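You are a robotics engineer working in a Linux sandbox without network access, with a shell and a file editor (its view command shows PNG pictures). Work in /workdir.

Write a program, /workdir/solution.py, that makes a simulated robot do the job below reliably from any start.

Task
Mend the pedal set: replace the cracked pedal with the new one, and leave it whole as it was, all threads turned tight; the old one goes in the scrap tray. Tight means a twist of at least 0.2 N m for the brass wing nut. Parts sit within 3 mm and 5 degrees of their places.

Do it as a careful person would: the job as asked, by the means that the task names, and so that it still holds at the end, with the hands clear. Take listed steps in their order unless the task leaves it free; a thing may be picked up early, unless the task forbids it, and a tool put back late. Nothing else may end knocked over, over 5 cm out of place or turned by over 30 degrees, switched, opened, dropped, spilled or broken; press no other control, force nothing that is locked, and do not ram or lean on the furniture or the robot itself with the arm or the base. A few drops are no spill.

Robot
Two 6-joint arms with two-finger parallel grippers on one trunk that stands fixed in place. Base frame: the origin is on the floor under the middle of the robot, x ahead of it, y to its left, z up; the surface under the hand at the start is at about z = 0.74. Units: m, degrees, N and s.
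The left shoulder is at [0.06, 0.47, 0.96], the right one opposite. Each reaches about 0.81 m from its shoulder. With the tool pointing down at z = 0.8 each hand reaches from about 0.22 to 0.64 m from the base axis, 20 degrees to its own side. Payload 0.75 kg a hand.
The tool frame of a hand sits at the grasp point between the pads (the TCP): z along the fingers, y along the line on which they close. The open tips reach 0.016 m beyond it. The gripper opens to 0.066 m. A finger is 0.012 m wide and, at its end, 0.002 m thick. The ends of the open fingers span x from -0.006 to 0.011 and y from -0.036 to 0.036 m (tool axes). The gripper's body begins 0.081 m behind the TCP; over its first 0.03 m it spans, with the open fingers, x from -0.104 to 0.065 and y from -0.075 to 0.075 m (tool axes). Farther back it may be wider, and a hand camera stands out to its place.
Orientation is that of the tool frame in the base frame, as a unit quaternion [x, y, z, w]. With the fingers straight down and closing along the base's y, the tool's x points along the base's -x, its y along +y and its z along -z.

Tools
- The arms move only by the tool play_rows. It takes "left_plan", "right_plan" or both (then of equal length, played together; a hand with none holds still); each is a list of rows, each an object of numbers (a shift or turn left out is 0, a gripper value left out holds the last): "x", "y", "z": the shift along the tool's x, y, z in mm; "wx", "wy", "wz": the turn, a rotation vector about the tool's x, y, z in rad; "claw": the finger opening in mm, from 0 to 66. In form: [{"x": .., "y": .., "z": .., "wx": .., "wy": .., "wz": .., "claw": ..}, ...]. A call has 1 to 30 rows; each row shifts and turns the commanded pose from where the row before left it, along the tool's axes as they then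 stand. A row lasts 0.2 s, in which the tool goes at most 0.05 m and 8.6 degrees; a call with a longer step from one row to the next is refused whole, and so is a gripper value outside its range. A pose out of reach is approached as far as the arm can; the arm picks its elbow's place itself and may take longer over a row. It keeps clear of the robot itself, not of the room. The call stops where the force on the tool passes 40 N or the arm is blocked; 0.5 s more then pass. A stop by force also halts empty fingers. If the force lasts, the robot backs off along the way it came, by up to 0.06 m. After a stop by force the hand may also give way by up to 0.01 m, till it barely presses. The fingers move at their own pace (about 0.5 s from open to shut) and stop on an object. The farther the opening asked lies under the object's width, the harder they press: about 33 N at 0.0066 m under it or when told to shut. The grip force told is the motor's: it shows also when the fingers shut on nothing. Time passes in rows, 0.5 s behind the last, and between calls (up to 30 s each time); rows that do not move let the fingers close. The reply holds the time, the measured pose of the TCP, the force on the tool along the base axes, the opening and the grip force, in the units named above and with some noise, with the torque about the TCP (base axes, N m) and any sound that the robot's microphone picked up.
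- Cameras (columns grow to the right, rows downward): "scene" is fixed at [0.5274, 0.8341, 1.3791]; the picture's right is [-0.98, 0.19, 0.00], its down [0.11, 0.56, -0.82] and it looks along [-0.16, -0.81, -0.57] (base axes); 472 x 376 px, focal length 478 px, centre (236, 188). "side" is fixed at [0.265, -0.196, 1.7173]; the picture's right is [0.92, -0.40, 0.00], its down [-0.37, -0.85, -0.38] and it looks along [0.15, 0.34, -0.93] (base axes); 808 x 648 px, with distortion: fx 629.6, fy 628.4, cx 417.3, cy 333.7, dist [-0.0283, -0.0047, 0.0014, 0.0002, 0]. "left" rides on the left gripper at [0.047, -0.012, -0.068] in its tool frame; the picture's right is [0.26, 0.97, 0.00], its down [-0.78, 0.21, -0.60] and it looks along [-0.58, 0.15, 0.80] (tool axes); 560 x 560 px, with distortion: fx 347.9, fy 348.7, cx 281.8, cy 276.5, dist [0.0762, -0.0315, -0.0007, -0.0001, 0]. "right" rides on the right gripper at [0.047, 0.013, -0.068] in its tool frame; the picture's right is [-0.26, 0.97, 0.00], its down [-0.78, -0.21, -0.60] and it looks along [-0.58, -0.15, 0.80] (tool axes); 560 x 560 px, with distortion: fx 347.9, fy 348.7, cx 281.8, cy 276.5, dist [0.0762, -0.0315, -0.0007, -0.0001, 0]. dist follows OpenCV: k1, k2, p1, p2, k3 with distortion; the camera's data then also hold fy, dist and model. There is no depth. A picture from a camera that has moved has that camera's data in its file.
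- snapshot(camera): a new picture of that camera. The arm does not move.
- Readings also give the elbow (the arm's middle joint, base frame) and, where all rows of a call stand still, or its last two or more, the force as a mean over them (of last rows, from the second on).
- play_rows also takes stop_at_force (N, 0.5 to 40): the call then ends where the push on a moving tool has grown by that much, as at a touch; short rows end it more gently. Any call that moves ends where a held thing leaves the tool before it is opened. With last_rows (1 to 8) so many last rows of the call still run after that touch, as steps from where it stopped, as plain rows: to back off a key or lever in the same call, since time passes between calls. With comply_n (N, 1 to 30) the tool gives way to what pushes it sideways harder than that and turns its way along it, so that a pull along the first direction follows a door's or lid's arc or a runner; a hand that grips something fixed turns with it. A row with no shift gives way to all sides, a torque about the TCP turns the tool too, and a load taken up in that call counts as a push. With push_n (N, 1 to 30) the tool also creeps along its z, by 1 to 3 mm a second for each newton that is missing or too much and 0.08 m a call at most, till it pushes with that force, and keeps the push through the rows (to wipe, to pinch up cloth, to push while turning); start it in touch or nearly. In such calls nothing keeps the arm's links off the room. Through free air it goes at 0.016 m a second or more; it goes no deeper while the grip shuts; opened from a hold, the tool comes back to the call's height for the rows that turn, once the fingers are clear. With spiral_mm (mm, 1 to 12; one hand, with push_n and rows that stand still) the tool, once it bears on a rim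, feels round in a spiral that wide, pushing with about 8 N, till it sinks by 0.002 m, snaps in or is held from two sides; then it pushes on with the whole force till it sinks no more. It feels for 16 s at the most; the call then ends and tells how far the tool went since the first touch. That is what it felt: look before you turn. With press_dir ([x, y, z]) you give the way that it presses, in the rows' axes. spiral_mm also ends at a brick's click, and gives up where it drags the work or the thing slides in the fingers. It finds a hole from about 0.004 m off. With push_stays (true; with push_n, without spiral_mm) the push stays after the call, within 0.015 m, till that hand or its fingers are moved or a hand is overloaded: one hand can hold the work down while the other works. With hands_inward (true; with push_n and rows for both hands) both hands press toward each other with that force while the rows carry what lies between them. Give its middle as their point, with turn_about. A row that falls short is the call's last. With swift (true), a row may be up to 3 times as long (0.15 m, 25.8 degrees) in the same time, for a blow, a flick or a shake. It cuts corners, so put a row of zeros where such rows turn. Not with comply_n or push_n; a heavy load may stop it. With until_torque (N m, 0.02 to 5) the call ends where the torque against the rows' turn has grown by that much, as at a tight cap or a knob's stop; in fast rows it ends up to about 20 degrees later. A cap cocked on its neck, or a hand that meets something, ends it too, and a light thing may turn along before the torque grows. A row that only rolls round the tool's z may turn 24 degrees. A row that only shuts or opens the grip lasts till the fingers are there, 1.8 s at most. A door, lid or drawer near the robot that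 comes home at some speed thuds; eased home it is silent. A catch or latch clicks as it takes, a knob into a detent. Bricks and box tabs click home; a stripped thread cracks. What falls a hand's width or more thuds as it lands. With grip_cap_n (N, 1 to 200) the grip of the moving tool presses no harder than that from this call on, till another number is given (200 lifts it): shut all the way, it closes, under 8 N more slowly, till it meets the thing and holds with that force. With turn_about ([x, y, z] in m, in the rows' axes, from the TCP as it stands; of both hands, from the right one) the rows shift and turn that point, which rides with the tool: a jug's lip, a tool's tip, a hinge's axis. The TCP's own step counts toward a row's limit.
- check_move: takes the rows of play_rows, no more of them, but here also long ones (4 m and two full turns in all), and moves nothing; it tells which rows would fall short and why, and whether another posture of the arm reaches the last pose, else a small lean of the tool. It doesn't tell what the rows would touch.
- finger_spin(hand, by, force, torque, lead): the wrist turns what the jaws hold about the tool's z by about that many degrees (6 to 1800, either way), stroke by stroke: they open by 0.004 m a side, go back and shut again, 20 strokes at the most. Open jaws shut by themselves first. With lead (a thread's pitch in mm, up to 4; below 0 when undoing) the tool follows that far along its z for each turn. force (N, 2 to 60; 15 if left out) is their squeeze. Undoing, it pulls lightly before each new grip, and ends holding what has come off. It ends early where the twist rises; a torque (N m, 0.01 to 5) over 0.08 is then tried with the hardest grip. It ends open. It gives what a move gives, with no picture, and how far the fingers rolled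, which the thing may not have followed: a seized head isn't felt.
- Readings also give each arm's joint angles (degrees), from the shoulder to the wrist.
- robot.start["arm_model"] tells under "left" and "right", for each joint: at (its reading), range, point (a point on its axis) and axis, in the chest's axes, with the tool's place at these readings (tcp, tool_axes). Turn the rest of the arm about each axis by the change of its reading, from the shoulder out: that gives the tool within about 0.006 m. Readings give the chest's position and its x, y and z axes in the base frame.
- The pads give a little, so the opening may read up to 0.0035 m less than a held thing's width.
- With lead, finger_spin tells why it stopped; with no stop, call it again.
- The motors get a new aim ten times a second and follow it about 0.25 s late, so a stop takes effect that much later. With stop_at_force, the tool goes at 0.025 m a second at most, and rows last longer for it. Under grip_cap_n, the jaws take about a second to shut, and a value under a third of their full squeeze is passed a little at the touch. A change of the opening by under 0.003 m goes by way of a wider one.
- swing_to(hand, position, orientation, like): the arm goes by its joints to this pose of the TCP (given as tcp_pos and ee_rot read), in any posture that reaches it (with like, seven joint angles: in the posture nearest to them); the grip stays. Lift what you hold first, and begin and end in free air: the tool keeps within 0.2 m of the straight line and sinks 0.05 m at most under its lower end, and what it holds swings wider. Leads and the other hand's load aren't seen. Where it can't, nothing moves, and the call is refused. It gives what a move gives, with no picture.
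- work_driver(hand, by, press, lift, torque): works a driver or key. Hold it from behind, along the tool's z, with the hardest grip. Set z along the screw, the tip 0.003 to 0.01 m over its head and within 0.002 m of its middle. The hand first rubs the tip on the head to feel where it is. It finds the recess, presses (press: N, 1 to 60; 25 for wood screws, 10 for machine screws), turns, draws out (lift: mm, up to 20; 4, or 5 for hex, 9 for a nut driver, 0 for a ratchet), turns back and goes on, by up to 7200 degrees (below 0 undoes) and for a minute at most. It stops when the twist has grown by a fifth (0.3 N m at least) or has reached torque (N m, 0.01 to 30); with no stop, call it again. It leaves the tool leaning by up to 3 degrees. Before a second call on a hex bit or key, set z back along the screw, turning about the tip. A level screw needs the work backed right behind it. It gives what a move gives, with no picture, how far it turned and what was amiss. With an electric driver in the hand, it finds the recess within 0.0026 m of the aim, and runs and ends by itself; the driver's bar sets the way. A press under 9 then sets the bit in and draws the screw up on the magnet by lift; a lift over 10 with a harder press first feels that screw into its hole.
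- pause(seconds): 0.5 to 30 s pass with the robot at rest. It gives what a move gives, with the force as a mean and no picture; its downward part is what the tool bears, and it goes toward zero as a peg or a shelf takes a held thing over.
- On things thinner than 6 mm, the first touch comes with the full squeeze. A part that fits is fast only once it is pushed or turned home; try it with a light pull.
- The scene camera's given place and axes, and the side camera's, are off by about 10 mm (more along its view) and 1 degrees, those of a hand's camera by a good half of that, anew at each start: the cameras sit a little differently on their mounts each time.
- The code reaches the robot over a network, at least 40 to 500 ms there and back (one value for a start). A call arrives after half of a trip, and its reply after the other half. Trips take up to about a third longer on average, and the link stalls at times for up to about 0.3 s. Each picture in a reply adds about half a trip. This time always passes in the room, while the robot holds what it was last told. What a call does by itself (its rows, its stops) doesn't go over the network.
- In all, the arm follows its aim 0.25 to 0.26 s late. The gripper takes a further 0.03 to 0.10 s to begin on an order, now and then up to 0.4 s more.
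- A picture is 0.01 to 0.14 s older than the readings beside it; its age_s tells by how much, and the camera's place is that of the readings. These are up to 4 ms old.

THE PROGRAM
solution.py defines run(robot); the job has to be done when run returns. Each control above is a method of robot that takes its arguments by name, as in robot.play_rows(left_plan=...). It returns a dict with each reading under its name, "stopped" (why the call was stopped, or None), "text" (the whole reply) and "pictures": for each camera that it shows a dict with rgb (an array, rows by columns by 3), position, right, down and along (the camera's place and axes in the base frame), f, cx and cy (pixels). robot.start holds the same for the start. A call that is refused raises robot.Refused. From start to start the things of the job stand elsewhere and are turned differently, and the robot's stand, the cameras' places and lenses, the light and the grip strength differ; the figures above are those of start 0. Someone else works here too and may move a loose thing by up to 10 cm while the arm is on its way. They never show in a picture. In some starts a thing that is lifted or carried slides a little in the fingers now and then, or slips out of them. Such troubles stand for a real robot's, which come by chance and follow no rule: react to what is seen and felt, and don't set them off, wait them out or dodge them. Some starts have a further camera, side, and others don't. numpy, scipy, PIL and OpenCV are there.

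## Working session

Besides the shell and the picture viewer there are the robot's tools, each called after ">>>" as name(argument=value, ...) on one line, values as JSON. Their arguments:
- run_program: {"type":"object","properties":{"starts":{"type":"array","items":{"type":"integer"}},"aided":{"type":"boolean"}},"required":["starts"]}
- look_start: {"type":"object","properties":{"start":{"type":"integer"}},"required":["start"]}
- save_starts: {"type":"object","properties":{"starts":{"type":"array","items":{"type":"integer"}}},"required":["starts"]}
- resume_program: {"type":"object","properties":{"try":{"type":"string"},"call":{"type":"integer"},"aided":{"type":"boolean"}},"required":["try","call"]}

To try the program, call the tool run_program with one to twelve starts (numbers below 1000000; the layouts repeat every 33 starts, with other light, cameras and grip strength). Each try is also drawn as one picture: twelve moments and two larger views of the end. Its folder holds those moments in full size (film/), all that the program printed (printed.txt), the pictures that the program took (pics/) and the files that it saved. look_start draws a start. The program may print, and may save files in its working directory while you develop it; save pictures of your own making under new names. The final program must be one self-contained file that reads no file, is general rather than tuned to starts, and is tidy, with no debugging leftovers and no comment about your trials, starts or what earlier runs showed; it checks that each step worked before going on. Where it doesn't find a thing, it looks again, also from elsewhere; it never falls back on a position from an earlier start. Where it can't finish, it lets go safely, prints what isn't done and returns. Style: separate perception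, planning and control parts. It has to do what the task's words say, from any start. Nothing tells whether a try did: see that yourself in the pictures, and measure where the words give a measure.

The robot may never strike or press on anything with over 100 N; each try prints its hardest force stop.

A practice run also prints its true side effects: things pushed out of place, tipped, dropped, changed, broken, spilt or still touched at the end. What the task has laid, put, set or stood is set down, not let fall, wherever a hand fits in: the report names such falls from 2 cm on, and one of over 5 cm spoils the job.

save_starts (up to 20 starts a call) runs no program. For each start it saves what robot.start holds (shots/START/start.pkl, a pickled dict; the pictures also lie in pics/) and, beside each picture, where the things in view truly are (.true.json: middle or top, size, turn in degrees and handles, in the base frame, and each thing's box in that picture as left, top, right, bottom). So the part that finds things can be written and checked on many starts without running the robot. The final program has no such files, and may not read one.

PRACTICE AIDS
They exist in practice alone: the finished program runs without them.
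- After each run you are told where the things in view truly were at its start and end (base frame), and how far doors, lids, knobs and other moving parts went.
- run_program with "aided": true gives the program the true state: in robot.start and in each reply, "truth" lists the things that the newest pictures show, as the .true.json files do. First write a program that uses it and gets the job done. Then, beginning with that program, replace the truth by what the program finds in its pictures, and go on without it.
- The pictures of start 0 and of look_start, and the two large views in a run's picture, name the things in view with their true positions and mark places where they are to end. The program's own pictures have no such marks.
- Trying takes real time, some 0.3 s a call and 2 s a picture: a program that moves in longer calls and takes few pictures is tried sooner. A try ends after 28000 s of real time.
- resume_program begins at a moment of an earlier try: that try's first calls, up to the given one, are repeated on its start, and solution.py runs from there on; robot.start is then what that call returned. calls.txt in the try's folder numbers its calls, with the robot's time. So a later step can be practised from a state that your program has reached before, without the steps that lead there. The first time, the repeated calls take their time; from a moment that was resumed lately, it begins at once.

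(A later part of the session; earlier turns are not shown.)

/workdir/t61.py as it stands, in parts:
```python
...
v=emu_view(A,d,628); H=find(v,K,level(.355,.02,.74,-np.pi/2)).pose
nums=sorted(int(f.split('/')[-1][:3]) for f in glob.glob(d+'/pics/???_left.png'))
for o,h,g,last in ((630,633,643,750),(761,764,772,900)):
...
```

>>> run_program(starts=[77,81,89,90,91,92,93,94,95,96,97,98])

```text
start 77: the program ran to its end; ended at 1679 s after 971 calls; force stops 0; side effects: none; picture: runs/048_start77/film.png
truly, at the start (base frame, m): pedal housing middle [0.44, 0.079, 0.783], turned -61.0 degrees; left pedal middle [0.382, 0.123, 0.779], turned -61.0 degrees; middle pedal middle [0.414, 0.065, 0.779], turned -61.0 degrees; new pedal middle [0.384, -0.145, 0.75], turned -95.0 degrees; housing cover middle [0.44, 0.079, 0.815], turned -61.0 degrees; brass wing nut middle [0.412, 0.169, 0.822], turned -61.0 degrees; brass wing nut middle [0.5, 0.007, 0.822], turned -61.0 degrees; cracked pedal middle [0.445, 0.007, 0.779], turned -61.0 degrees; brass scrap top [0.427, -0.302, 0.744], turned -90.0 degrees; scrap tray middle [0.427, -0.302, 0.754], turned -90.0 degrees; leaflet middle [0.739, -0.061, 0.873], turned -89.0 degrees; white mailer left inner wall middle [0.355, -0.493, 0.741], turned to 0.0 degrees (shut 90.0, open 0.0); hammer rest rail middle [0.432, 0.392, 0.748], turned -1.0 degrees; felt hammer head middle [0.338, 0.465, 0.779], turned -90.0 degrees; white mailer left wall top middle [0.355, -0.525, 0.741], turned to 0.0 degrees (shut 90.0, open 0.0)
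truly, at the end (base frame, m): pedal housing middle [0.431, 0.072, 0.783], turned -62.0 degrees; left pedal middle [0.374, 0.117, 0.779], turned -62.0 degrees; middle pedal middle [0.405, 0.058, 0.779], turned -62.0 degrees; new pedal middle [0.435, -0.001, 0.779], turned -62.0 degrees; housing cover middle [0.432, 0.072, 0.815], turned -62.0 degrees; brass wing nut middle [0.405, 0.162, 0.822], turned 39.0 degrees; brass wing nut middle [0.49, -0.001, 0.822], turned -61.0 degrees; cracked pedal middle [0.428, -0.301, 0.754], turned -90.0 degrees; brass scrap top [0.427, -0.302, 0.744], turned -90.0 degrees; felt hammer head middle [0.338, 0.465, 0.779], turned -90.0 degrees; felt hammer head middle [0.338, 0.497, 0.779], turned -90.0 degrees; felt hammer head middle [0.338, 0.529, 0.779], turned -90.0 degrees; felt hammer head middle [0.338, 0.561, 0.779], turned -90.0 degrees; felt hammer head middle [0.338, 0.593, 0.779], turned -90.0 degrees; head rack middle [0.334, 0.545, 0.761], turned -90.0 degrees; felt hammer head middle [0.338, 0.625, 0.779], turned -90.0 degrees
truly, parts that move: white mailer left inner wall turns from 90 (shut) to 0 (open) degrees: 0 at the start, 0 to 0 on the way, 0 at the end; white mailer left wall top turns from 90 (shut) to 0 (open) degrees: 0 at the start, 0 to 0 on the way, 0 at the end; white mailer left front ear turns from 90 (shut) to 0 (open) degrees: -0 at the start, -0 to -0 on the way, -0 at the end; white mailer left outer wall turns from 90 (shut) to 0 (open) degrees: -0 at the start, -0 to -0 on the way, -0 at the end; white mailer left back ear turns from 90 (shut) to 0 (open) degrees: 0 at the start, 0 to 0 on the way, 0 at the end; white mailer front wall turns from 90 (shut) to 0 (open) degrees: 0 at the start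, 0 to 0 on the way, 0 at the end
again: the cover was moved as the fingers came
The pedal set is mended, and the cracked pedal is in the scrap tray.

start 81: the program ran to its end; ended at 1575 s after 946 calls; force stops 0; side effects: none; picture: runs/048_start81/film.png
truly, at the start (base frame, m): pedal housing middle [0.481, 0.089, 0.783], turned -111.0 degrees; left pedal middle [0.477, 0.162, 0.779], turned -111.0 degrees; middle pedal middle [0.453, 0.1, 0.779], turned -111.0 degrees; new pedal middle [0.354, -0.153, 0.75], turned -100.0 degrees; housing cover middle [0.481, 0.089, 0.815], turned -111.0 degrees; brass wing nut middle [0.531, 0.168, 0.822], turned -111.0 degrees; brass wing nut middle [0.465, -0.003, 0.822], turned -111.0 degrees; cracked pedal middle [0.429, 0.038, 0.779], turned -111.0 degrees; brass scrap top [0.427, -0.302, 0.744], turned -90.0 degrees; scrap tray middle [0.427, -0.302, 0.754], turned -90.0 degrees; hammer rest rail middle [0.432, 0.392, 0.748], turned -1.0 degrees; felt hammer head middle [0.339, 0.465, 0.779], turned -90.0 degrees
truly, at the end (base frame, m): pedal housing middle [0.482, 0.09, 0.783], turned -111.0 degrees; left pedal middle [0.478, 0.163, 0.779], turned -111.0 degrees; middle pedal middle [0.454, 0.101, 0.779], turned -111.0 degrees; new pedal middle [0.43, 0.04, 0.779], turned -112.0 degrees; housing cover middle [0.482, 0.09, 0.815], turned -111.0 degrees; brass wing nut middle [0.532, 0.169, 0.822], turned -9.0 degrees; brass wing nut middle [0.465, -0.002, 0.822], turned 35.0 degrees; cracked pedal middle [0.427, -0.301, 0.754], turned -90.0 degrees; brass scrap top [0.427, -0.302, 0.744], turned -90.0 degrees; white mailer left inner wall middle [0.355, -0.493, 0.741], turned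 to 0.0 degrees (shut 90.0, open 0.0); white mailer left wall top middle [0.355, -0.525, 0.741], turned to 0.0 degrees (shut 90.0, open 0.0); white mailer left front ear middle [0.268, -0.564, 0.741], turned to -0.0 degrees (shut 90.0, open 0.0); white mailer left outer wall middle [0.355, -0.557, 0.741], turned to -0.0 degrees (shut 90.0, open 0.0); hammer rest rail middle [0.431, 0.393, 0.748], turned -1.0 degrees; white mailer left back ear middle [0.442, -0.564, 0.741], turned to 0.0 degrees (shut 90.0, open 0.0); hammer jig middle [0.502, 0.58, 0.828], turned -90.0 degrees
truly, parts that move: white mailer left inner wall turns from 90 (shut) to 0 (open) degrees: 0 at the start, 0 to 0 on the way, 0 at the end; white mailer left wall top turns from 90 (shut) to 0 (open) degrees: 0 at the start, 0 to 0 on the way, 0 at the end; white mailer left front ear turns from 90 (shut) to 0 (open) degrees: -0 at the start, -0 to -0 on the way, -0 at the end; white mailer left outer wall turns from 90 (shut) to 0 (open) degrees: -0 at the start, -0 to -0 on the way, -0 at the end; white mailer left back ear turns from 90 (shut) to 0 (open) degrees: 0 at the start, 0 to 0 on the way, 0 at the end; white mailer front wall turns from 90 (shut) to 0 (open) degrees: 0 at the start, 0 to 0 on the way, 0 at the end; white mailer left lid wing turns from 90 (shut) to 0 (open) degrees: 0 at the start, 0 to 0 on the way, 0 at the end
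The pedal set is mended, and the cracked pedal is in the scrap tray.

start 89: the program ran to its end; ended at 1584 s after 856 calls; force stops 0; side effects: none; picture: runs/048_start89/film.png
truly, at the start (base frame, m): pedal housing middle [0.504, 0.226, 0.783], turned -51.0 degrees; left pedal middle [0.439, 0.259, 0.779], turned -51.0 degrees; middle pedal middle [0.481, 0.208, 0.779], turned -51.0 degrees; new pedal middle [0.387, -0.034, 0.75], turned -89.0 degrees; housing cover middle [0.504, 0.226, 0.815], turned -51.0 degrees; brass wing nut middle [0.461, 0.309, 0.822], turned -51.0 degrees; brass wing nut middle [0.576, 0.166, 0.822], turned -51.0 degrees; cracked pedal middle [0.522, 0.156, 0.779], turned -51.0 degrees; brass scrap top [0.427, -0.252, 0.744], turned -90.0 degrees; felt hammer head middle [0.338, 0.515, 0.779], turned -90.0 degrees; hammer rest rail middle [0.432, 0.442, 0.748], turned -1.0 degrees; felt hammer head middle [0.338, 0.547, 0.779], turned -90.0 degrees; felt hammer head middle [0.338, 0.579, 0.779], turned -90.0 degrees; felt hammer head middle [0.338, 0.611, 0.779], turned -90.0 degrees; scrap tray middle [0.427, -0.252, 0.754], turned -90.0 degrees; head rack middle [0.334, 0.595, 0.761], turned -90.0 degrees
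truly, at the end (base frame, m): pedal housing middle [0.505, 0.226, 0.783], turned -52.0 degrees; left pedal middle [0.441, 0.26, 0.779], turned -52.0 degrees; middle pedal middle [0.481, 0.208, 0.779], turned -52.0 degrees; new pedal middle [0.521, 0.156, 0.779], turned -53.0 degrees; housing cover middle [0.505, 0.227, 0.815], turned -52.0 degrees; brass wing nut middle [0.463, 0.31, 0.822], turned 64.0 degrees; brass wing nut middle [0.575, 0.164, 0.822], turned -29.0 degrees; cracked pedal middle [0.428, -0.252, 0.754], turned -90.0 degrees; brass scrap top [0.428, -0.253, 0.744], turned -90.0 degrees; felt hammer head middle [0.338, 0.515, 0.779], turned -90.0 degrees; felt hammer head middle [0.338, 0.547, 0.779], turned -90.0 degrees; felt hammer head middle [0.338, 0.579, 0.779], turned -90.0 degrees; felt hammer head middle [0.338, 0.611, 0.779], turned -90.0 degrees; white mailer left front ear middle [0.268, -0.514, 0.741], turned to -0.0 degrees (shut 90.0, open 0.0); white mailer left wall top middle [0.355, -0.475, 0.741], turned to 0.0 degrees (shut 90.0, open 0.0); white mailer left inner wall middle [0.355, -0.443, 0.741], turned to 0.0 degrees (shut 90.0, open 0.0)
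truly, parts that move: white mailer left front ear turns from 90 (shut) to 0 (open) degrees: -0 at the start, -0 to -0 on the way, -0 at the end; white mailer left wall top turns from 90 (shut) to 0 (open) degrees: 0 at the start, 0 to 0 on the way, 0 at the end; white mailer left inner wall turns from 90 (shut) to 0 (open) degrees: 0 at the start, 0 to 0 on the way, 0 at the end; white mailer left outer wall turns from 90 (shut) to 0 (open) degrees: -0 at the start, -0 to -0 on the way, -0 at the end; white mailer left back ear turns from 90 (shut) to 0 (open) degrees: 0 at the start, 0 to 0 on the way, 0 at the end; white mailer front wall turns from 90 (shut) to 0 (open) degrees: 0 at the start, 0 to 0 on the way, 0 at the end
The pedal set is mended, and the cracked pedal is in the scrap tray.

start 90: the program ran to its end; ended at 1590 s after 1018 calls; force stops 0; side effects: none; picture: runs/048_start90/film.png
truly, at the start (base frame, m): pedal housing middle [0.438, 0.034, 0.783], turned -84.0 degrees; left pedal middle [0.402, 0.097, 0.779], turned -84.0 degrees; middle pedal middle [0.409, 0.031, 0.779], turned -84.0 degrees; new pedal middle [0.612, -0.03, 0.75], turned 11.0 degrees; housing cover middle [0.439, 0.034, 0.815], turned -84.0 degrees; brass wing nut middle [0.447, 0.128, 0.822], turned -84.0 degrees; brass wing nut middle [0.466, -0.055, 0.822], turned -84.0 degrees; cracked pedal middle [0.416, -0.035, 0.779], turned -84.0 degrees; brass scrap top [0.477, -0.252, 0.744], turned -90.0 degrees; scrap tray middle [0.477, -0.252, 0.754], turned -90.0 degrees; hammer rest rail middle [0.482, 0.442, 0.748], turned -1.0 degrees; white mailer left inner wall middle [0.405, -0.443, 0.741], turned to 0.0 degrees (shut 90.0, open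 0.0); leaflet middle [0.779, 0.056, 0.873], turned -88.0 degrees; white mailer left wall top middle [0.405, -0.475, 0.741], turned to 0.0 degrees (shut 90.0, open 0.0)
truly, at the end (base frame, m): pedal housing middle [0.439, 0.036, 0.783], turned -84.0 degrees; left pedal middle [0.402, 0.098, 0.779], turned -84.0 degrees; middle pedal middle [0.409, 0.032, 0.779], turned -84.0 degrees; new pedal middle [0.416, -0.035, 0.779], turned -84.0 degrees; housing cover middle [0.439, 0.035, 0.815], turned -84.0 degrees; brass wing nut middle [0.447, 0.129, 0.822], turned -163.0 degrees; brass wing nut middle [0.466, -0.054, 0.822], turned 117.0 degrees; cracked pedal middle [0.48, -0.254, 0.754], turned -90.0 degrees; brass scrap top [0.477, -0.252, 0.744], turned -90.0 degrees; felt hammer head middle [0.389, 0.515, 0.779], turned -90.0 degrees; felt hammer head middle [0.389, 0.547, 0.779], turned -90.0 degrees; white mailer left front ear middle [0.318, -0.514, 0.741], turned to -0.0 degrees (shut 90.0, open 0.0); felt hammer head middle [0.389, 0.579, 0.779], turned -90.0 degrees; felt hammer head middle [0.389, 0.611, 0.779], turned -90.0 degrees; white mailer left wall top middle [0.405, -0.475, 0.741], turned to 0.0 degrees (shut 90.0, open 0.0); white mailer left inner wall middle [0.405, -0.443, 0.741], turned to 0.0 degrees (shut 90.0, open 0.0)
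truly, parts that move: white mailer left inner wall turns from 90 (shut) to 0 (open) degrees: 0 at the start, 0 to 0 on the way, 0 at the end; white mailer left wall top turns from 90 (shut) to 0 (open) degrees: 0 at the start, 0 to 0 on the way, 0 at the end; white mailer left front ear turns from 90 (shut) to 0 (open) degrees: -0 at the start, -0 to -0 on the way, -0 at the end; white mailer left outer wall turns from 90 (shut) to 0 (open) degrees: -0 at the start, -0 to -0 on the way, -0 at the end; white mailer front wall turns from 90 (shut) to 0 (open) degrees: 0 at the start, 0 to 0 on the way, 0 at the end; white mailer left back ear turns from 90 (shut) to 0 (open) degrees: 0 at the start, 0 to 0 on the way, 0 at the end; white mailer left lid wing turns from 90 (shut) to 0 (open) degrees: 0 at the start, 0 to 0 on the way, 0 at the end
The pedal set is mended, and the cracked pedal is in the scrap tray.

start 91: the program ran to its end; ended at 1473 s after 892 calls; force stops 0; side effects: none; picture: runs/048_start91/film.png
truly, at the start (base frame, m): pedal housing middle [0.445, 0.16, 0.783], turned -39.0 degrees; left pedal middle [0.375, 0.179, 0.779], turned -39.0 degrees; middle pedal middle [0.426, 0.137, 0.779], turned -39.0 degrees; new pedal middle [0.481, -0.141, 0.75], turned -99.0 degrees; housing cover middle [0.445, 0.16, 0.815], turned -39.0 degrees; brass wing nut middle [0.385, 0.232, 0.822], turned -39.0 degrees; brass wing nut middle [0.528, 0.116, 0.822], turned -39.0 degrees; cracked pedal middle [0.478, 0.095, 0.779], turned -39.0 degrees; brass scrap top [0.477, -0.252, 0.744], turned -90.0 degrees; hammer rest rail middle [0.482, 0.442, 0.748], turned -1.0 degrees; felt hammer head middle [0.388, 0.515, 0.779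], turned -90.0 degrees; felt hammer head middle [0.388, 0.547, 0.779], turned -90.0 degrees; scrap tray middle [0.477, -0.252, 0.754], turned -90.0 degrees; felt hammer head middle [0.388, 0.579, 0.779], turned -90.0 degrees
truly, at the end (base frame, m): pedal housing middle [0.446, 0.16, 0.783], turned -39.0 degrees; left pedal middle [0.375, 0.178, 0.779], turned -39.0 degrees; middle pedal middle [0.427, 0.137, 0.779], turned -39.0 degrees; new pedal middle [0.479, 0.095, 0.779], turned -39.0 degrees; housing cover middle [0.445, 0.16, 0.815], turned -39.0 degrees; brass wing nut middle [0.385, 0.232, 0.822], turned 69.0 degrees; brass wing nut middle [0.529, 0.117, 0.822], turned -15.0 degrees; cracked pedal middle [0.479, -0.251, 0.754], turned -90.0 degrees; brass scrap top [0.477, -0.252, 0.744], turned -90.0 degrees; felt hammer head middle [0.388, 0.515, 0.779], turned -90.0 degrees; felt hammer head middle [0.388, 0.547, 0.779], turned -90.0 degrees; white mailer left front ear middle [0.318, -0.514, 0.741], turned to -0.0 degrees (shut 90.0, open 0.0); felt hammer head middle [0.388, 0.579, 0.779], turned -90.0 degrees; white mailer left wall top middle [0.405, -0.475, 0.741], turned to 0.0 degrees (shut 90.0, open 0.0); felt hammer head middle [0.388, 0.611, 0.779], turned -90.0 degrees; white mailer left inner wall middle [0.405, -0.443, 0.741], turned to 0.0 degrees (shut 90.0, open 0.0)
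truly, parts that move: white mailer left front ear turns from 90 (shut) to 0 (open) degrees: -0 at the start, -0 to -0 on the way, -0 at the end; white mailer left wall top turns from 90 (shut) to 0 (open) degrees: 0 at the start, 0 to 0 on the way, 0 at the end; white mailer left inner wall turns from 90 (shut) to 0 (open) degrees: 0 at the start, 0 to 0 on the way, 0 at the end; white mailer left outer wall turns from 90 (shut) to 0 (open) degrees: -0 at the start, -0 to -0 on the way, -0 at the end; white mailer front wall turns from 90 (shut) to 0 (open) degrees: 0 at the start, 0 to 0 on the way, 0 at the end; white mailer left back ear turns from 90 (shut) to 0 (open) degrees: 0 at the start, 0 to 0 on the way, 0 at the end
The pedal set is mended, and the cracked pedal is in the scrap tray.

start 92: the program ran to its end; ended at 2325 s after 1086 calls; force stops 0; side effects: none; picture: runs/048_start92/film.png
truly, at the start (base frame, m): pedal housing middle [0.431, 0.087, 0.783], turned -107.0 degrees; left pedal middle [0.422, 0.16, 0.779], turned -107.0 degrees; middle pedal middle [0.402, 0.096, 0.779], turned -107.0 degrees; new pedal middle [0.488, -0.136, 0.75], turned 94.0 degrees; housing cover middle [0.431, 0.087, 0.815], turned -107.0 degrees; brass wing nut middle [0.475, 0.17, 0.822], turned -107.0 degrees; brass wing nut middle [0.421, -0.006, 0.822], turned -107.0 degrees; cracked pedal middle [0.383, 0.033, 0.779], turned -107.0 degrees; brass scrap top [0.427, -0.302, 0.744], turned -90.0 degrees; hammer rest rail middle [0.432, 0.392, 0.748], turned -1.0 degrees; scrap tray middle [0.427, -0.302, 0.754], turned -90.0 degrees; felt hammer head middle [0.339, 0.465, 0.779], turned -90.0 degrees; felt hammer head middle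 [0.339, 0.497, 0.779], turned -90.0 degrees; head rack middle [0.335, 0.545, 0.761], turned -90.0 degrees
truly, at the end (base frame, m): pedal housing middle [0.429, 0.088, 0.783], turned -107.0 degrees; left pedal middle [0.42, 0.16, 0.779], turned -107.0 degrees; middle pedal middle [0.401, 0.097, 0.779], turned -107.0 degrees; new pedal middle [0.381, 0.033, 0.779], turned -107.0 degrees; housing cover middle [0.429, 0.087, 0.815], turned -107.0 degrees; brass wing nut middle [0.473, 0.17, 0.822], turned 159.0 degrees; brass wing nut middle [0.419, -0.006, 0.822], turned -82.0 degrees; cracked pedal middle [0.428, -0.304, 0.754], turned -90.0 degrees; brass scrap top [0.43, -0.306, 0.744], turned -90.0 degrees; felt hammer head middle [0.339, 0.465, 0.779], turned -90.0 degrees; felt hammer head middle [0.339, 0.497, 0.779], turned -90.0 degrees; felt hammer head middle [0.339, 0.529, 0.779], turned -90.0 degrees; felt hammer head middle [0.339, 0.561, 0.779], turned -90.0 degrees; felt hammer head middle [0.339, 0.593, 0.779], turned -90.0 degrees; head rack middle [0.335, 0.545, 0.761], turned -90.0 degrees; white mailer left inner wall middle [0.355, -0.493, 0.741], turned to 0.0 degrees (shut 90.0, open 0.0)
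truly, parts that move: white mailer left inner wall turns from 90 (shut) to 0 (open) degrees: 0 at the start, 0 to 0 on the way, 0 at the end; white mailer left wall top turns from 90 (shut) to 0 (open) degrees: 0 at the start, 0 to 0 on the way, 0 at the end; white mailer left front ear turns from 90 (shut) to 0 (open) degrees: -0 at the start, -0 to -0 on the way, -0 at the end; white mailer left outer wall turns from 90 (shut) to 0 (open) degrees: -0 at the start, -0 to -0 on the way, -0 at the end; white mailer left back ear turns from 90 (shut) to 0 (open) degrees: 0 at the start, 0 to 0 on the way, 0 at the end; white mailer front wall turns from 90 (shut) to 0 (open) degrees: 0 at the start, 0 to 0 on the way, 0 at the end
again: the fingers do not get round the bar
again: the left nut is not where it should be
again: the left nut is not where it should be
The pedal set is mended, and the cracked pedal is in the scrap tray.

start 93: the program ran to its end; ended at 1556 s after 936 calls; force stops 0; side effects: none; picture: runs/048_start93/film.png
truly, at the start (base frame, m): pedal housing middle [0.45, 0.275, 0.783], turned -75.0 degrees; left pedal middle [0.404, 0.332, 0.779], turned -75.0 degrees; middle pedal middle [0.421, 0.268, 0.779], turned -75.0 degrees; new pedal middle [0.508, -0.017, 0.75], turned -102.0 degrees; housing cover middle [0.45, 0.275, 0.815], turned -75.0 degrees; brass wing nut middle [0.443, 0.369, 0.822], turned -75.0 degrees; brass wing nut middle [0.492, 0.191, 0.822], turned -75.0 degrees; cracked pedal middle [0.439, 0.204, 0.779], turned -75.0 degrees; brass scrap top [0.477, -0.202, 0.744], turned -90.0 degrees; felt hammer head middle [0.389, 0.565, 0.779], turned -90.0 degrees; scrap tray middle [0.477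, -0.202, 0.754], turned -90.0 degrees; felt hammer head middle [0.389, 0.597, 0.779], turned -90.0 degrees; hammer rest rail middle [0.482, 0.492, 0.748], turned -1.0 degrees; felt hammer head middle [0.389, 0.629, 0.779], turned -90.0 degrees; felt hammer head middle [0.389, 0.661, 0.779], turned -90.0 degrees; head rack middle [0.385, 0.645, 0.761], turned -90.0 degrees
truly, at the end (base frame, m): pedal housing middle [0.449, 0.276, 0.783], turned -75.0 degrees; left pedal middle [0.403, 0.333, 0.779], turned -75.0 degrees; middle pedal middle [0.421, 0.268, 0.779], turned -75.0 degrees; new pedal middle [0.437, 0.205, 0.779], turned -76.0 degrees; housing cover middle [0.449, 0.276, 0.815], turned -75.0 degrees; brass wing nut middle [0.443, 0.369, 0.822], turned -134.0 degrees; brass wing nut middle [0.49, 0.191, 0.822], turned -52.0 degrees; cracked pedal middle [0.479, -0.201, 0.754], turned -90.0 degrees; brass scrap top [0.477, -0.202, 0.744], turned -90.0 degrees; felt hammer head middle [0.389, 0.565, 0.779], turned -90.0 degrees; white mailer left front ear middle [0.318, -0.464, 0.741], turned to -0.0 degrees (shut 90.0, open 0.0); felt hammer head middle [0.389, 0.597, 0.779], turned -90.0 degrees; felt hammer head middle [0.389, 0.629, 0.779], turned -90.0 degrees; white mailer front wall middle [0.317, -0.58, 0.741], turned to 0.0 degrees (shut 90.0, open 0.0); white mailer left outer wall middle [0.405, -0.457, 0.741], turned to -0.0 degrees (shut 90.0, open 0.0); white mailer left wall top middle [0.405, -0.425, 0.741], turned to 0.0 degrees (shut 90.0, open 0.0)
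truly, parts that move: white mailer left front ear turns from 90 (shut) to 0 (open) degrees: -0 at the start, -0 to -0 on the way, -0 at the end; white mailer left outer wall turns from 90 (shut) to 0 (open) degrees: -0 at the start, -0 to -0 on the way, -0 at the end; white mailer front wall turns from 90 (shut) to 0 (open) degrees: 0 at the start, 0 to 0 on the way, 0 at the end; white mailer left wall top turns from 90 (shut) to 0 (open) degrees: 0 at the start, 0 to 0 on the way, 0 at the end; white mailer left inner wall turns from 90 (shut) to 0 (open) degrees: 0 at the start, 0 to 0 on the way, 0 at the end; white mailer left back ear turns from 90 (shut) to 0 (open) degrees: 0 at the start, 0 to 0 on the way, 0 at the end
The pedal set is mended, and the cracked pedal is in the scrap tray.

start 94: the program ran to its end; ended at 1630 s after 928 calls; force stops 0; side effects: none; picture: runs/048_start94/film.png
truly, at the start (base frame, m): pedal housing middle [0.453, 0.217, 0.783], turned -91.0 degrees; left pedal middle [0.424, 0.284, 0.779], turned -91.0 degrees; middle pedal middle [0.423, 0.217, 0.779], turned -91.0 degrees; new pedal middle [0.381, -0.015, 0.75], turned 78.0 degrees; housing cover middle [0.453, 0.217, 0.815], turned -91.0 degrees; brass wing nut middle [0.472, 0.309, 0.822], turned -91.0 degrees; brass wing nut middle [0.47, 0.125, 0.822], turned -91.0 degrees; cracked pedal middle [0.422, 0.151, 0.779], turned -91.0 degrees; brass scrap top [0.427, -0.202, 0.744], turned -90.0 degrees; scrap tray middle [0.427, -0.202, 0.754], turned -90.0 degrees; white mailer left inner wall middle [0.355, -0.393, 0.741], turned to 0.0 degrees (shut 90.0, open 0.0); white mailer left wall top middle [0.355, -0.425, 0.741], turned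 to 0.0 degrees (shut 90.0, open 0.0); hammer rest rail middle [0.432, 0.492, 0.748], turned -1.0 degrees; felt hammer head middle [0.339, 0.565, 0.779], turned -90.0 degrees
truly, at the end (base frame, m): pedal housing middle [0.453, 0.218, 0.783], turned -91.0 degrees; left pedal middle [0.424, 0.285, 0.779], turned -91.0 degrees; middle pedal middle [0.424, 0.218, 0.779], turned -91.0 degrees; new pedal middle [0.423, 0.151, 0.779], turned -90.0 degrees; housing cover middle [0.453, 0.218, 0.815], turned -91.0 degrees; brass wing nut middle [0.472, 0.31, 0.822], turned 26.0 degrees; brass wing nut middle [0.47, 0.126, 0.822], turned 129.0 degrees; cracked pedal middle [0.431, -0.2, 0.754], turned -90.0 degrees; brass scrap top [0.427, -0.202, 0.744], turned -90.0 degrees; felt hammer head middle [0.339, 0.565, 0.779], turned -90.0 degrees; felt hammer head middle [0.339, 0.597, 0.779], turned -90.0 degrees; white mailer left front ear middle [0.268, -0.464, 0.741], turned to -0.0 degrees (shut 90.0, open 0.0); white mailer left outer wall middle [0.355, -0.457, 0.741], turned to -0.0 degrees (shut 90.0, open 0.0); white mailer left wall top middle [0.355, -0.425, 0.741], turned to 0.0 degrees (shut 90.0, open 0.0); felt hammer head middle [0.339, 0.629, 0.779], turned -90.0 degrees; white mailer left inner wall middle [0.355, -0.393, 0.741], turned to 0.0 degrees (shut 90.0, open 0.0)
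truly, parts that move: white mailer left inner wall turns from 90 (shut) to 0 (open) degrees: 0 at the start, 0 to 0 on the way, 0 at the end; white mailer left wall top turns from 90 (shut) to 0 (open) degrees: 0 at the start, 0 to 0 on the way, 0 at the end; white mailer left front ear turns from 90 (shut) to 0 (open) degrees: -0 at the start, -0 to -0 on the way, -0 at the end; white mailer left outer wall turns from 90 (shut) to 0 (open) degrees: -0 at the start, -0 to -0 on the way, -0 at the end; white mailer front wall turns from 90 (shut) to 0 (open) degrees: 0 at the start, 0 to 0 on the way, 0 at the end; white mailer left back ear turns from 90 (shut) to 0 (open) degrees: 0 at the start, 0 to 0 on the way, 0 at the end
The pedal set is mended, and the cracked pedal is in the scrap tray.

start 95: the program ran to its end; ended at 1741 s after 902 calls; force stops 0; side effects: none; picture: runs/048_start95/film.png
truly, at the start (base frame, m): pedal housing middle [0.54, 0.131, 0.783], turned -79.0 degrees; left pedal middle [0.498, 0.191, 0.779], turned -79.0 degrees; middle pedal middle [0.511, 0.126, 0.779], turned -79.0 degrees; new pedal middle [0.448, -0.091, 0.75], turned -86.0 degrees; housing cover middle [0.541, 0.131, 0.815], turned -79.0 degrees; brass wing nut middle [0.541, 0.225, 0.822], turned -79.0 degrees; brass wing nut middle [0.576, 0.044, 0.822], turned -79.0 degrees; cracked pedal middle [0.524, 0.06, 0.779], turned -79.0 degrees; brass scrap top [0.477, -0.202, 0.744], turned -90.0 degrees; hammer rest rail middle [0.482, 0.492, 0.748], turned -1.0 degrees; felt hammer head middle [0.389, 0.565, 0.779], turned -90.0 degrees; scrap tray middle [0.477, -0.202, 0.754], turned -90.0 degrees; felt hammer head middle [0.389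, 0.597, 0.779], turned -90.0 degrees; felt hammer head middle [0.389, 0.629, 0.779], turned -90.0 degrees; felt hammer head middle [0.389, 0.661, 0.779], turned -90.0 degrees; head rack middle [0.385, 0.645, 0.761], turned -90.0 degrees
truly, at the end (base frame, m): pedal housing middle [0.539, 0.131, 0.783], turned -79.0 degrees; left pedal middle [0.497, 0.19, 0.779], turned -79.0 degrees; middle pedal middle [0.51, 0.125, 0.779], turned -78.0 degrees; new pedal middle [0.522, 0.059, 0.779], turned -79.0 degrees; housing cover middle [0.539, 0.132, 0.815], turned -79.0 degrees; brass wing nut middle [0.539, 0.225, 0.822], turned -142.0 degrees; brass wing nut middle [0.574, 0.044, 0.822], turned -51.0 degrees; cracked pedal middle [0.478, -0.202, 0.754], turned -90.0 degrees; brass scrap top [0.477, -0.202, 0.744], turned -90.0 degrees; felt hammer head middle [0.389, 0.565, 0.779], turned -90.0 degrees; white mailer left front ear middle [0.318, -0.464, 0.741], turned to -0.0 degrees (shut 90.0, open 0.0); felt hammer head middle [0.389, 0.597, 0.779], turned -90.0 degrees; white mailer left outer wall middle [0.405, -0.457, 0.741], turned to -0.0 degrees (shut 90.0, open 0.0); felt hammer head middle [0.389, 0.629, 0.779], turned -90.0 degrees; white mailer front wall middle [0.317, -0.58, 0.741], turned to 0.0 degrees (shut 90.0, open 0.0); white mailer left wall top middle [0.405, -0.425, 0.741], turned to 0.0 degrees (shut 90.0, open 0.0)
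truly, parts that move: white mailer left front ear turns from 90 (shut) to 0 (open) degrees: -0 at the start, -0 to -0 on the way, -0 at the end; white mailer left outer wall turns from 90 (shut) to 0 (open) degrees: -0 at the start, -0 to -0 on the way, -0 at the end; white mailer front wall turns from 90 (shut) to 0 (open) degrees: 0 at the start, 0 to 0 on the way, 0 at the end; white mailer left wall top turns from 90 (shut) to 0 (open) degrees: 0 at the start, 0 to 0 on the way, 0 at the end; white mailer left inner wall turns from 90 (shut) to 0 (open) degrees: 0 at the start, 0 to 0 on the way, 0 at the end; white mailer left back ear turns from 90 (shut) to 0 (open) degrees: 0 at the start, 0 to 0 on the way, 0 at the end
The pedal set is mended, and the cracked pedal is in the scrap tray.

start 96: the program ran to its end; ended at 1519 s after 926 calls; force stops 0; side effects: none; picture: runs/048_start96/film.png
truly, at the start (base frame, m): pedal housing middle [0.441, 0.046, 0.783], turned -46.0 degrees; left pedal middle [0.373, 0.073, 0.779], turned -46.0 degrees; middle pedal middle [0.42, 0.025, 0.779], turned -46.0 degrees; new pedal middle [0.498, -0.186, 0.75], turned -96.0 degrees; housing cover middle [0.441, 0.046, 0.815], turned -46.0 degrees; brass wing nut middle [0.39, 0.124, 0.822], turned -46.0 degrees; brass wing nut middle [0.519, -0.007, 0.822], turned -46.0 degrees; cracked pedal middle [0.466, -0.022, 0.779], turned -46.0 degrees; brass scrap top [0.427, -0.302, 0.744], turned -90.0 degrees; scrap tray middle [0.427, -0.302, 0.754], turned -90.0 degrees; hammer rest rail middle [0.432, 0.392, 0.748], turned -1.0 degrees; felt hammer head middle [0.339, 0.465, 0.779], turned -90.0 degrees; felt hammer head middle [0.339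, 0.497, 0.779], turned -90.0 degrees; white mailer left inner wall middle [0.355, -0.493, 0.741], turned to 0.0 degrees (shut 90.0, open 0.0)
truly, at the end (base frame, m): pedal housing middle [0.443, 0.047, 0.783], turned -46.0 degrees; left pedal middle [0.375, 0.074, 0.779], turned -46.0 degrees; middle pedal middle [0.422, 0.027, 0.779], turned -46.0 degrees; new pedal middle [0.468, -0.021, 0.779], turned -46.0 degrees; housing cover middle [0.442, 0.048, 0.815], turned -46.0 degrees; brass wing nut middle [0.391, 0.126, 0.822], turned -144.0 degrees; brass wing nut middle [0.52, -0.006, 0.822], turned -43.0 degrees; cracked pedal middle [0.43, -0.302, 0.754], turned -90.0 degrees; brass scrap top [0.427, -0.302, 0.744], turned -90.0 degrees; felt hammer head middle [0.339, 0.497, 0.779], turned -90.0 degrees; felt hammer head middle [0.339, 0.529, 0.779], turned -90.0 degrees; felt hammer head middle [0.339, 0.561, 0.779], turned -90.0 degrees; felt hammer head middle [0.339, 0.593, 0.779], turned -90.0 degrees; head rack middle [0.335, 0.545, 0.761], turned -90.0 degrees; white mailer left inner wall middle [0.355, -0.493, 0.741], turned to 0.0 degrees (shut 90.0, open 0.0); white mailer left wall top middle [0.355, -0.525, 0.741], turned to 0.0 degrees (shut 90.0, open 0.0)
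truly, parts that move: white mailer left inner wall turns from 90 (shut) to 0 (open) degrees: 0 at the start, 0 to 0 on the way, 0 at the end; white mailer left wall top turns from 90 (shut) to 0 (open) degrees: 0 at the start, 0 to 0 on the way, 0 at the end; white mailer left front ear turns from 90 (shut) to 0 (open) degrees: -0 at the start, -0 to -0 on the way, -0 at the end; white mailer left outer wall turns from 90 (shut) to 0 (open) degrees: -0 at the start, -0 to -0 on the way, -0 at the end; white mailer left back ear turns from 90 (shut) to 0 (open) degrees: 0 at the start, 0 to 0 on the way, 0 at the end; white mailer front wall turns from 90 (shut) to 0 (open) degrees: 0 at the start, 0 to 0 on the way, 0 at the end
again: the fingers did not get the right nut
The pedal set is mended, and the cracked pedal is in the scrap tray.

start 97: the program ran to its end; ended at 1493 s after 823 calls; force stops 0; side effects: none; picture: runs/048_start97/film.png
truly, at the start (base frame, m): pedal housing middle [0.407, 0.102, 0.783], turned -108.0 degrees; left pedal middle [0.4, 0.174, 0.779], turned -108.0 degrees; middle pedal middle [0.379, 0.111, 0.779], turned -108.0 degrees; new pedal middle [0.437, -0.11, 0.75], turned -91.0 degrees; housing cover middle [0.408, 0.102, 0.815], turned -108.0 degrees; brass wing nut middle [0.453, 0.184, 0.822], turned -108.0 degrees; brass wing nut middle [0.396, 0.009, 0.822], turned -108.0 degrees; cracked pedal middle [0.359, 0.048, 0.779], turned -108.0 degrees; brass scrap top [0.488, -0.225, 0.744], turned 84.0 degrees; scrap tray middle [0.488, -0.225, 0.754], turned 84.0 degrees; hammer rest rail middle [0.432, 0.392, 0.748], turned -1.0 degrees; felt hammer head middle [0.339, 0.465, 0.779], turned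 -90.0 degrees; felt hammer head middle [0.339, 0.497, 0.779], turned -90.0 degrees; felt hammer head middle [0.339, 0.529, 0.779], turned -90.0 degrees; felt hammer head middle [0.339, 0.561, 0.779], turned -90.0 degrees; head rack middle [0.335, 0.545, 0.761], turned -90.0 degrees
truly, at the end (base frame, m): pedal housing middle [0.408, 0.102, 0.783], turned -108.0 degrees; left pedal middle [0.4, 0.174, 0.779], turned -107.0 degrees; middle pedal middle [0.38, 0.111, 0.779], turned -107.0 degrees; new pedal middle [0.359, 0.047, 0.779], turned -107.0 degrees; housing cover middle [0.409, 0.102, 0.815], turned -108.0 degrees; brass wing nut middle [0.454, 0.184, 0.822], turned 168.0 degrees; brass wing nut middle [0.397, 0.009, 0.822], turned -85.0 degrees; cracked pedal middle [0.488, -0.226, 0.754], turned -96.0 degrees; brass scrap top [0.488, -0.225, 0.744], turned 84.0 degrees; felt hammer head middle [0.339, 0.465, 0.779], turned -90.0 degrees; felt hammer head middle [0.339, 0.497, 0.779], turned -90.0 degrees; felt hammer head middle [0.339, 0.529, 0.779], turned -90.0 degrees; felt hammer head middle [0.339, 0.561, 0.779], turned -90.0 degrees; felt hammer head middle [0.339, 0.593, 0.779], turned -90.0 degrees; head rack middle [0.335, 0.545, 0.761], turned -90.0 degrees; white mailer left inner wall middle [0.355, -0.493, 0.741], turned to 0.0 degrees (shut 90.0, open 0.0)
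truly, parts that move: white mailer left inner wall turns from 90 (shut) to 0 (open) degrees: 0 at the start, 0 to 0 on the way, 0 at the end; white mailer left wall top turns from 90 (shut) to 0 (open) degrees: 0 at the start, 0 to 0 on the way, 0 at the end; white mailer left front ear turns from 90 (shut) to 0 (open) degrees: -0 at the start, -0 to -0 on the way, -0 at the end; white mailer left outer wall turns from 90 (shut) to 0 (open) degrees: -0 at the start, -0 to -0 on the way, -0 at the end; white mailer left back ear turns from 90 (shut) to 0 (open) degrees: 0 at the start, 0 to 0 on the way, 0 at the end; white mailer front wall turns from 90 (shut) to 0 (open) degrees: 0 at the start, 0 to 0 on the way, 0 at the end
The pedal set is mended, and the cracked pedal is in the scrap tray.

start 98: the program ran to its end; ended at 1533 s after 947 calls; force stops 0; side effects: none; picture: runs/048_start98/film.png
truly, at the start (base frame, m): pedal housing middle [0.535, 0.188, 0.783], turned -53.0 degrees; left pedal middle [0.472, 0.223, 0.779], turned -53.0 degrees; middle pedal middle [0.512, 0.17, 0.779], turned -53.0 degrees; new pedal middle [0.495, -0.07, 0.75], turned -102.0 degrees; housing cover middle [0.536, 0.188, 0.815], turned -53.0 degrees; brass wing nut middle [0.495, 0.273, 0.822], turned -53.0 degrees; brass wing nut middle [0.605, 0.125, 0.822], turned -53.0 degrees; cracked pedal middle [0.551, 0.117, 0.779], turned -53.0 degrees; brass scrap top [0.477, -0.252, 0.744], turned -90.0 degrees; scrap tray middle [0.477, -0.252, 0.754], turned -90.0 degrees
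truly, at the end (base frame, m): pedal housing middle [0.535, 0.187, 0.783], turned -53.0 degrees; left pedal middle [0.472, 0.222, 0.779], turned -53.0 degrees; middle pedal middle [0.511, 0.169, 0.779], turned -53.0 degrees; new pedal middle [0.551, 0.116, 0.779], turned -53.0 degrees; housing cover middle [0.536, 0.187, 0.815], turned -53.0 degrees; brass wing nut middle [0.495, 0.271, 0.822], turned -8.0 degrees; brass wing nut middle [0.605, 0.124, 0.822], turned -29.0 degrees; cracked pedal middle [0.479, -0.252, 0.754], turned -90.0 degrees; brass scrap top [0.477, -0.252, 0.744], turned -90.0 degrees; felt hammer head middle [0.389, 0.515, 0.779], turned -90.0 degrees; felt hammer head middle [0.389, 0.547, 0.779], turned -90.0 degrees; white mailer left front ear middle [0.318, -0.514, 0.741], turned to -0.0 degrees (shut 90.0, open 0.0); felt hammer head middle [0.389, 0.579, 0.779], turned -90.0 degrees; felt hammer head middle [0.389, 0.611, 0.779], turned -90.0 degrees; white mailer left wall top middle [0.405, -0.475, 0.741], turned to 0.0 degrees (shut 90.0, open 0.0); white mailer left inner wall middle [0.405, -0.443, 0.741], turned to 0.0 degrees (shut 90.0, open 0.0)
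truly, parts that move: white mailer left front ear turns from 90 (shut) to 0 (open) degrees: -0 at the start, -0 to -0 on the way, -0 at the end; white mailer left wall top turns from 90 (shut) to 0 (open) degrees: 0 at the start, 0 to 0 on the way, 0 at the end; white mailer left inner wall turns from 90 (shut) to 0 (open) degrees: 0 at the start, 0 to 0 on the way, 0 at the end; white mailer left outer wall turns from 90 (shut) to 0 (open) degrees: -0 at the start, -0 to -0 on the way, -0 at the end; white mailer front wall turns from 90 (shut) to 0 (open) degrees: 0 at the start, 0 to 0 on the way, 0 at the end; white mailer left back ear turns from 90 (shut) to 0 (open) degrees: 0 at the start, 0 to 0 on the way, 0 at the end
The pedal set is mended, and the cracked pedal is in the scrap tray.
```

```bash
cd /workdir; cmp solution.py final_v4.py && echo same; grep -n -i "debug\|open(\|pickle\|truth\|start [0-9]" solution.py | head; ls runs/048_start77/pics/*_left.png | tail -22 | xargs -n1 basename | tr '\n' ' '; echo; awk 'NR>1{d=$2-p; if(d>20) print $0, d} {p=$2}' runs/048_start92/calls.txt; ls runs/048_start92/pics/*_left.png | xargs -n1 basename | sed 's/_left.png//' | sort -n | tr '\n' ' '
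```

```text
same
650_left.png 653_left.png 661_left.png 663_left.png 672_left.png 677_left.png 944_left.png 947_left.png 956_left.png 963_left.png 965_left.png 967_left.png 969_left.png 972_left.png 976_left.png 979_left.png 984_left.png 988_left.png 990_left.png 992_left.png 994_left.png 996_left.png 
432 878.4 s play_rows 33.9
000 004 007 009 012 016 018 021 054 067 081 087 090 094 121 123 126 129 259 263 391 403 405 408 415 429 431 531 533 536 549 551 555 557 560 574 576 578 582 584 587 590 595 598 601 603 606 621 623 625 636 640 645 650 653 663 670 672 674 677 679 681 684 687 709 711 713 716 719 721 723 726 737 739 747 749 753 755 757 760 773 776 783 786 798 800 841 846 1088 1091 1100 1105 1107 1109 1111 1113 1117 1120 1133 1137 1139 1141 1143 1145 1149 
```

View /workdir/runs/048_start92/film.png

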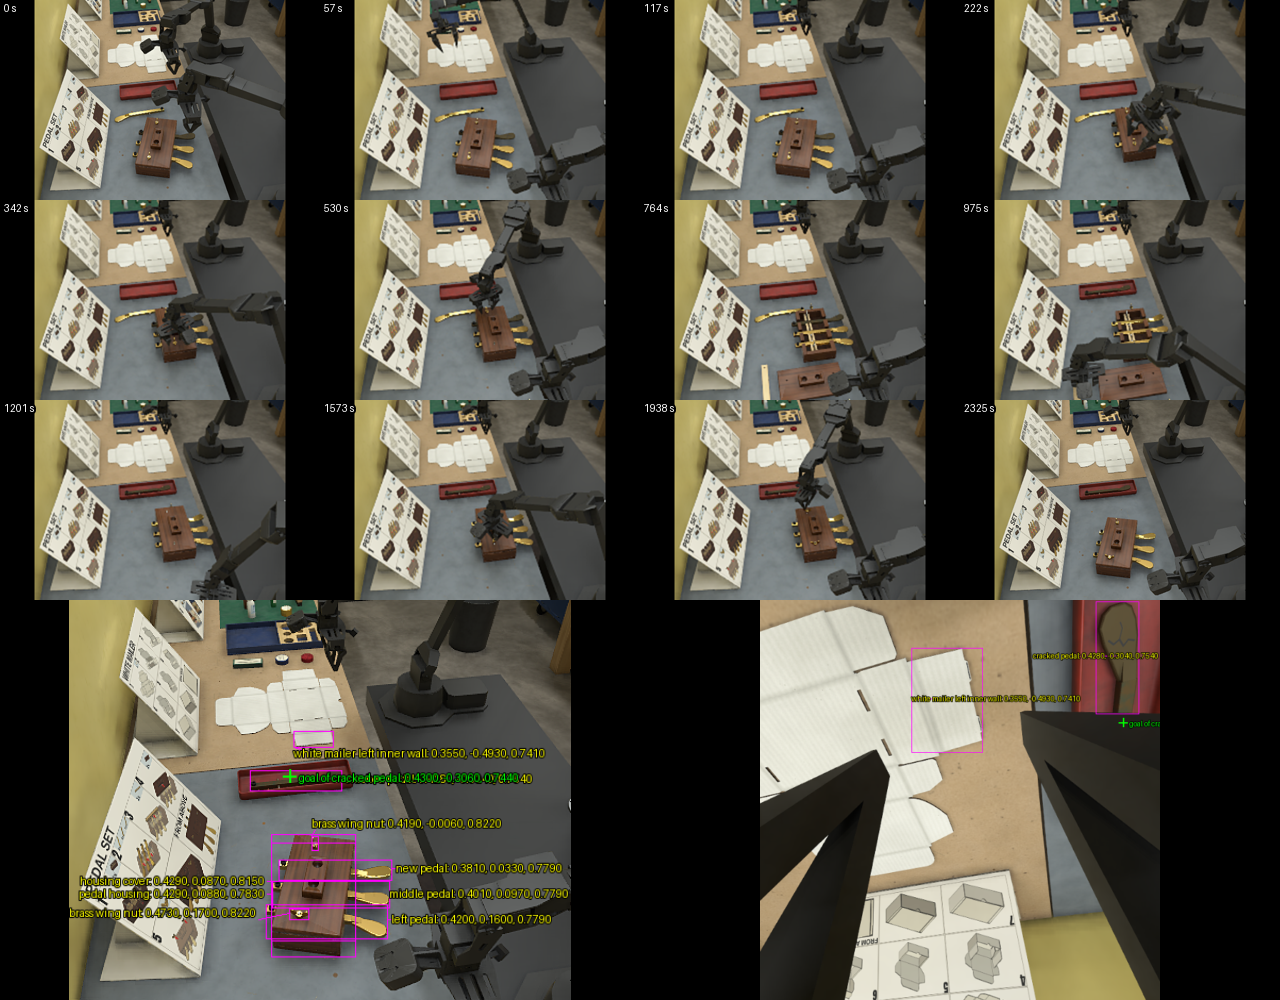

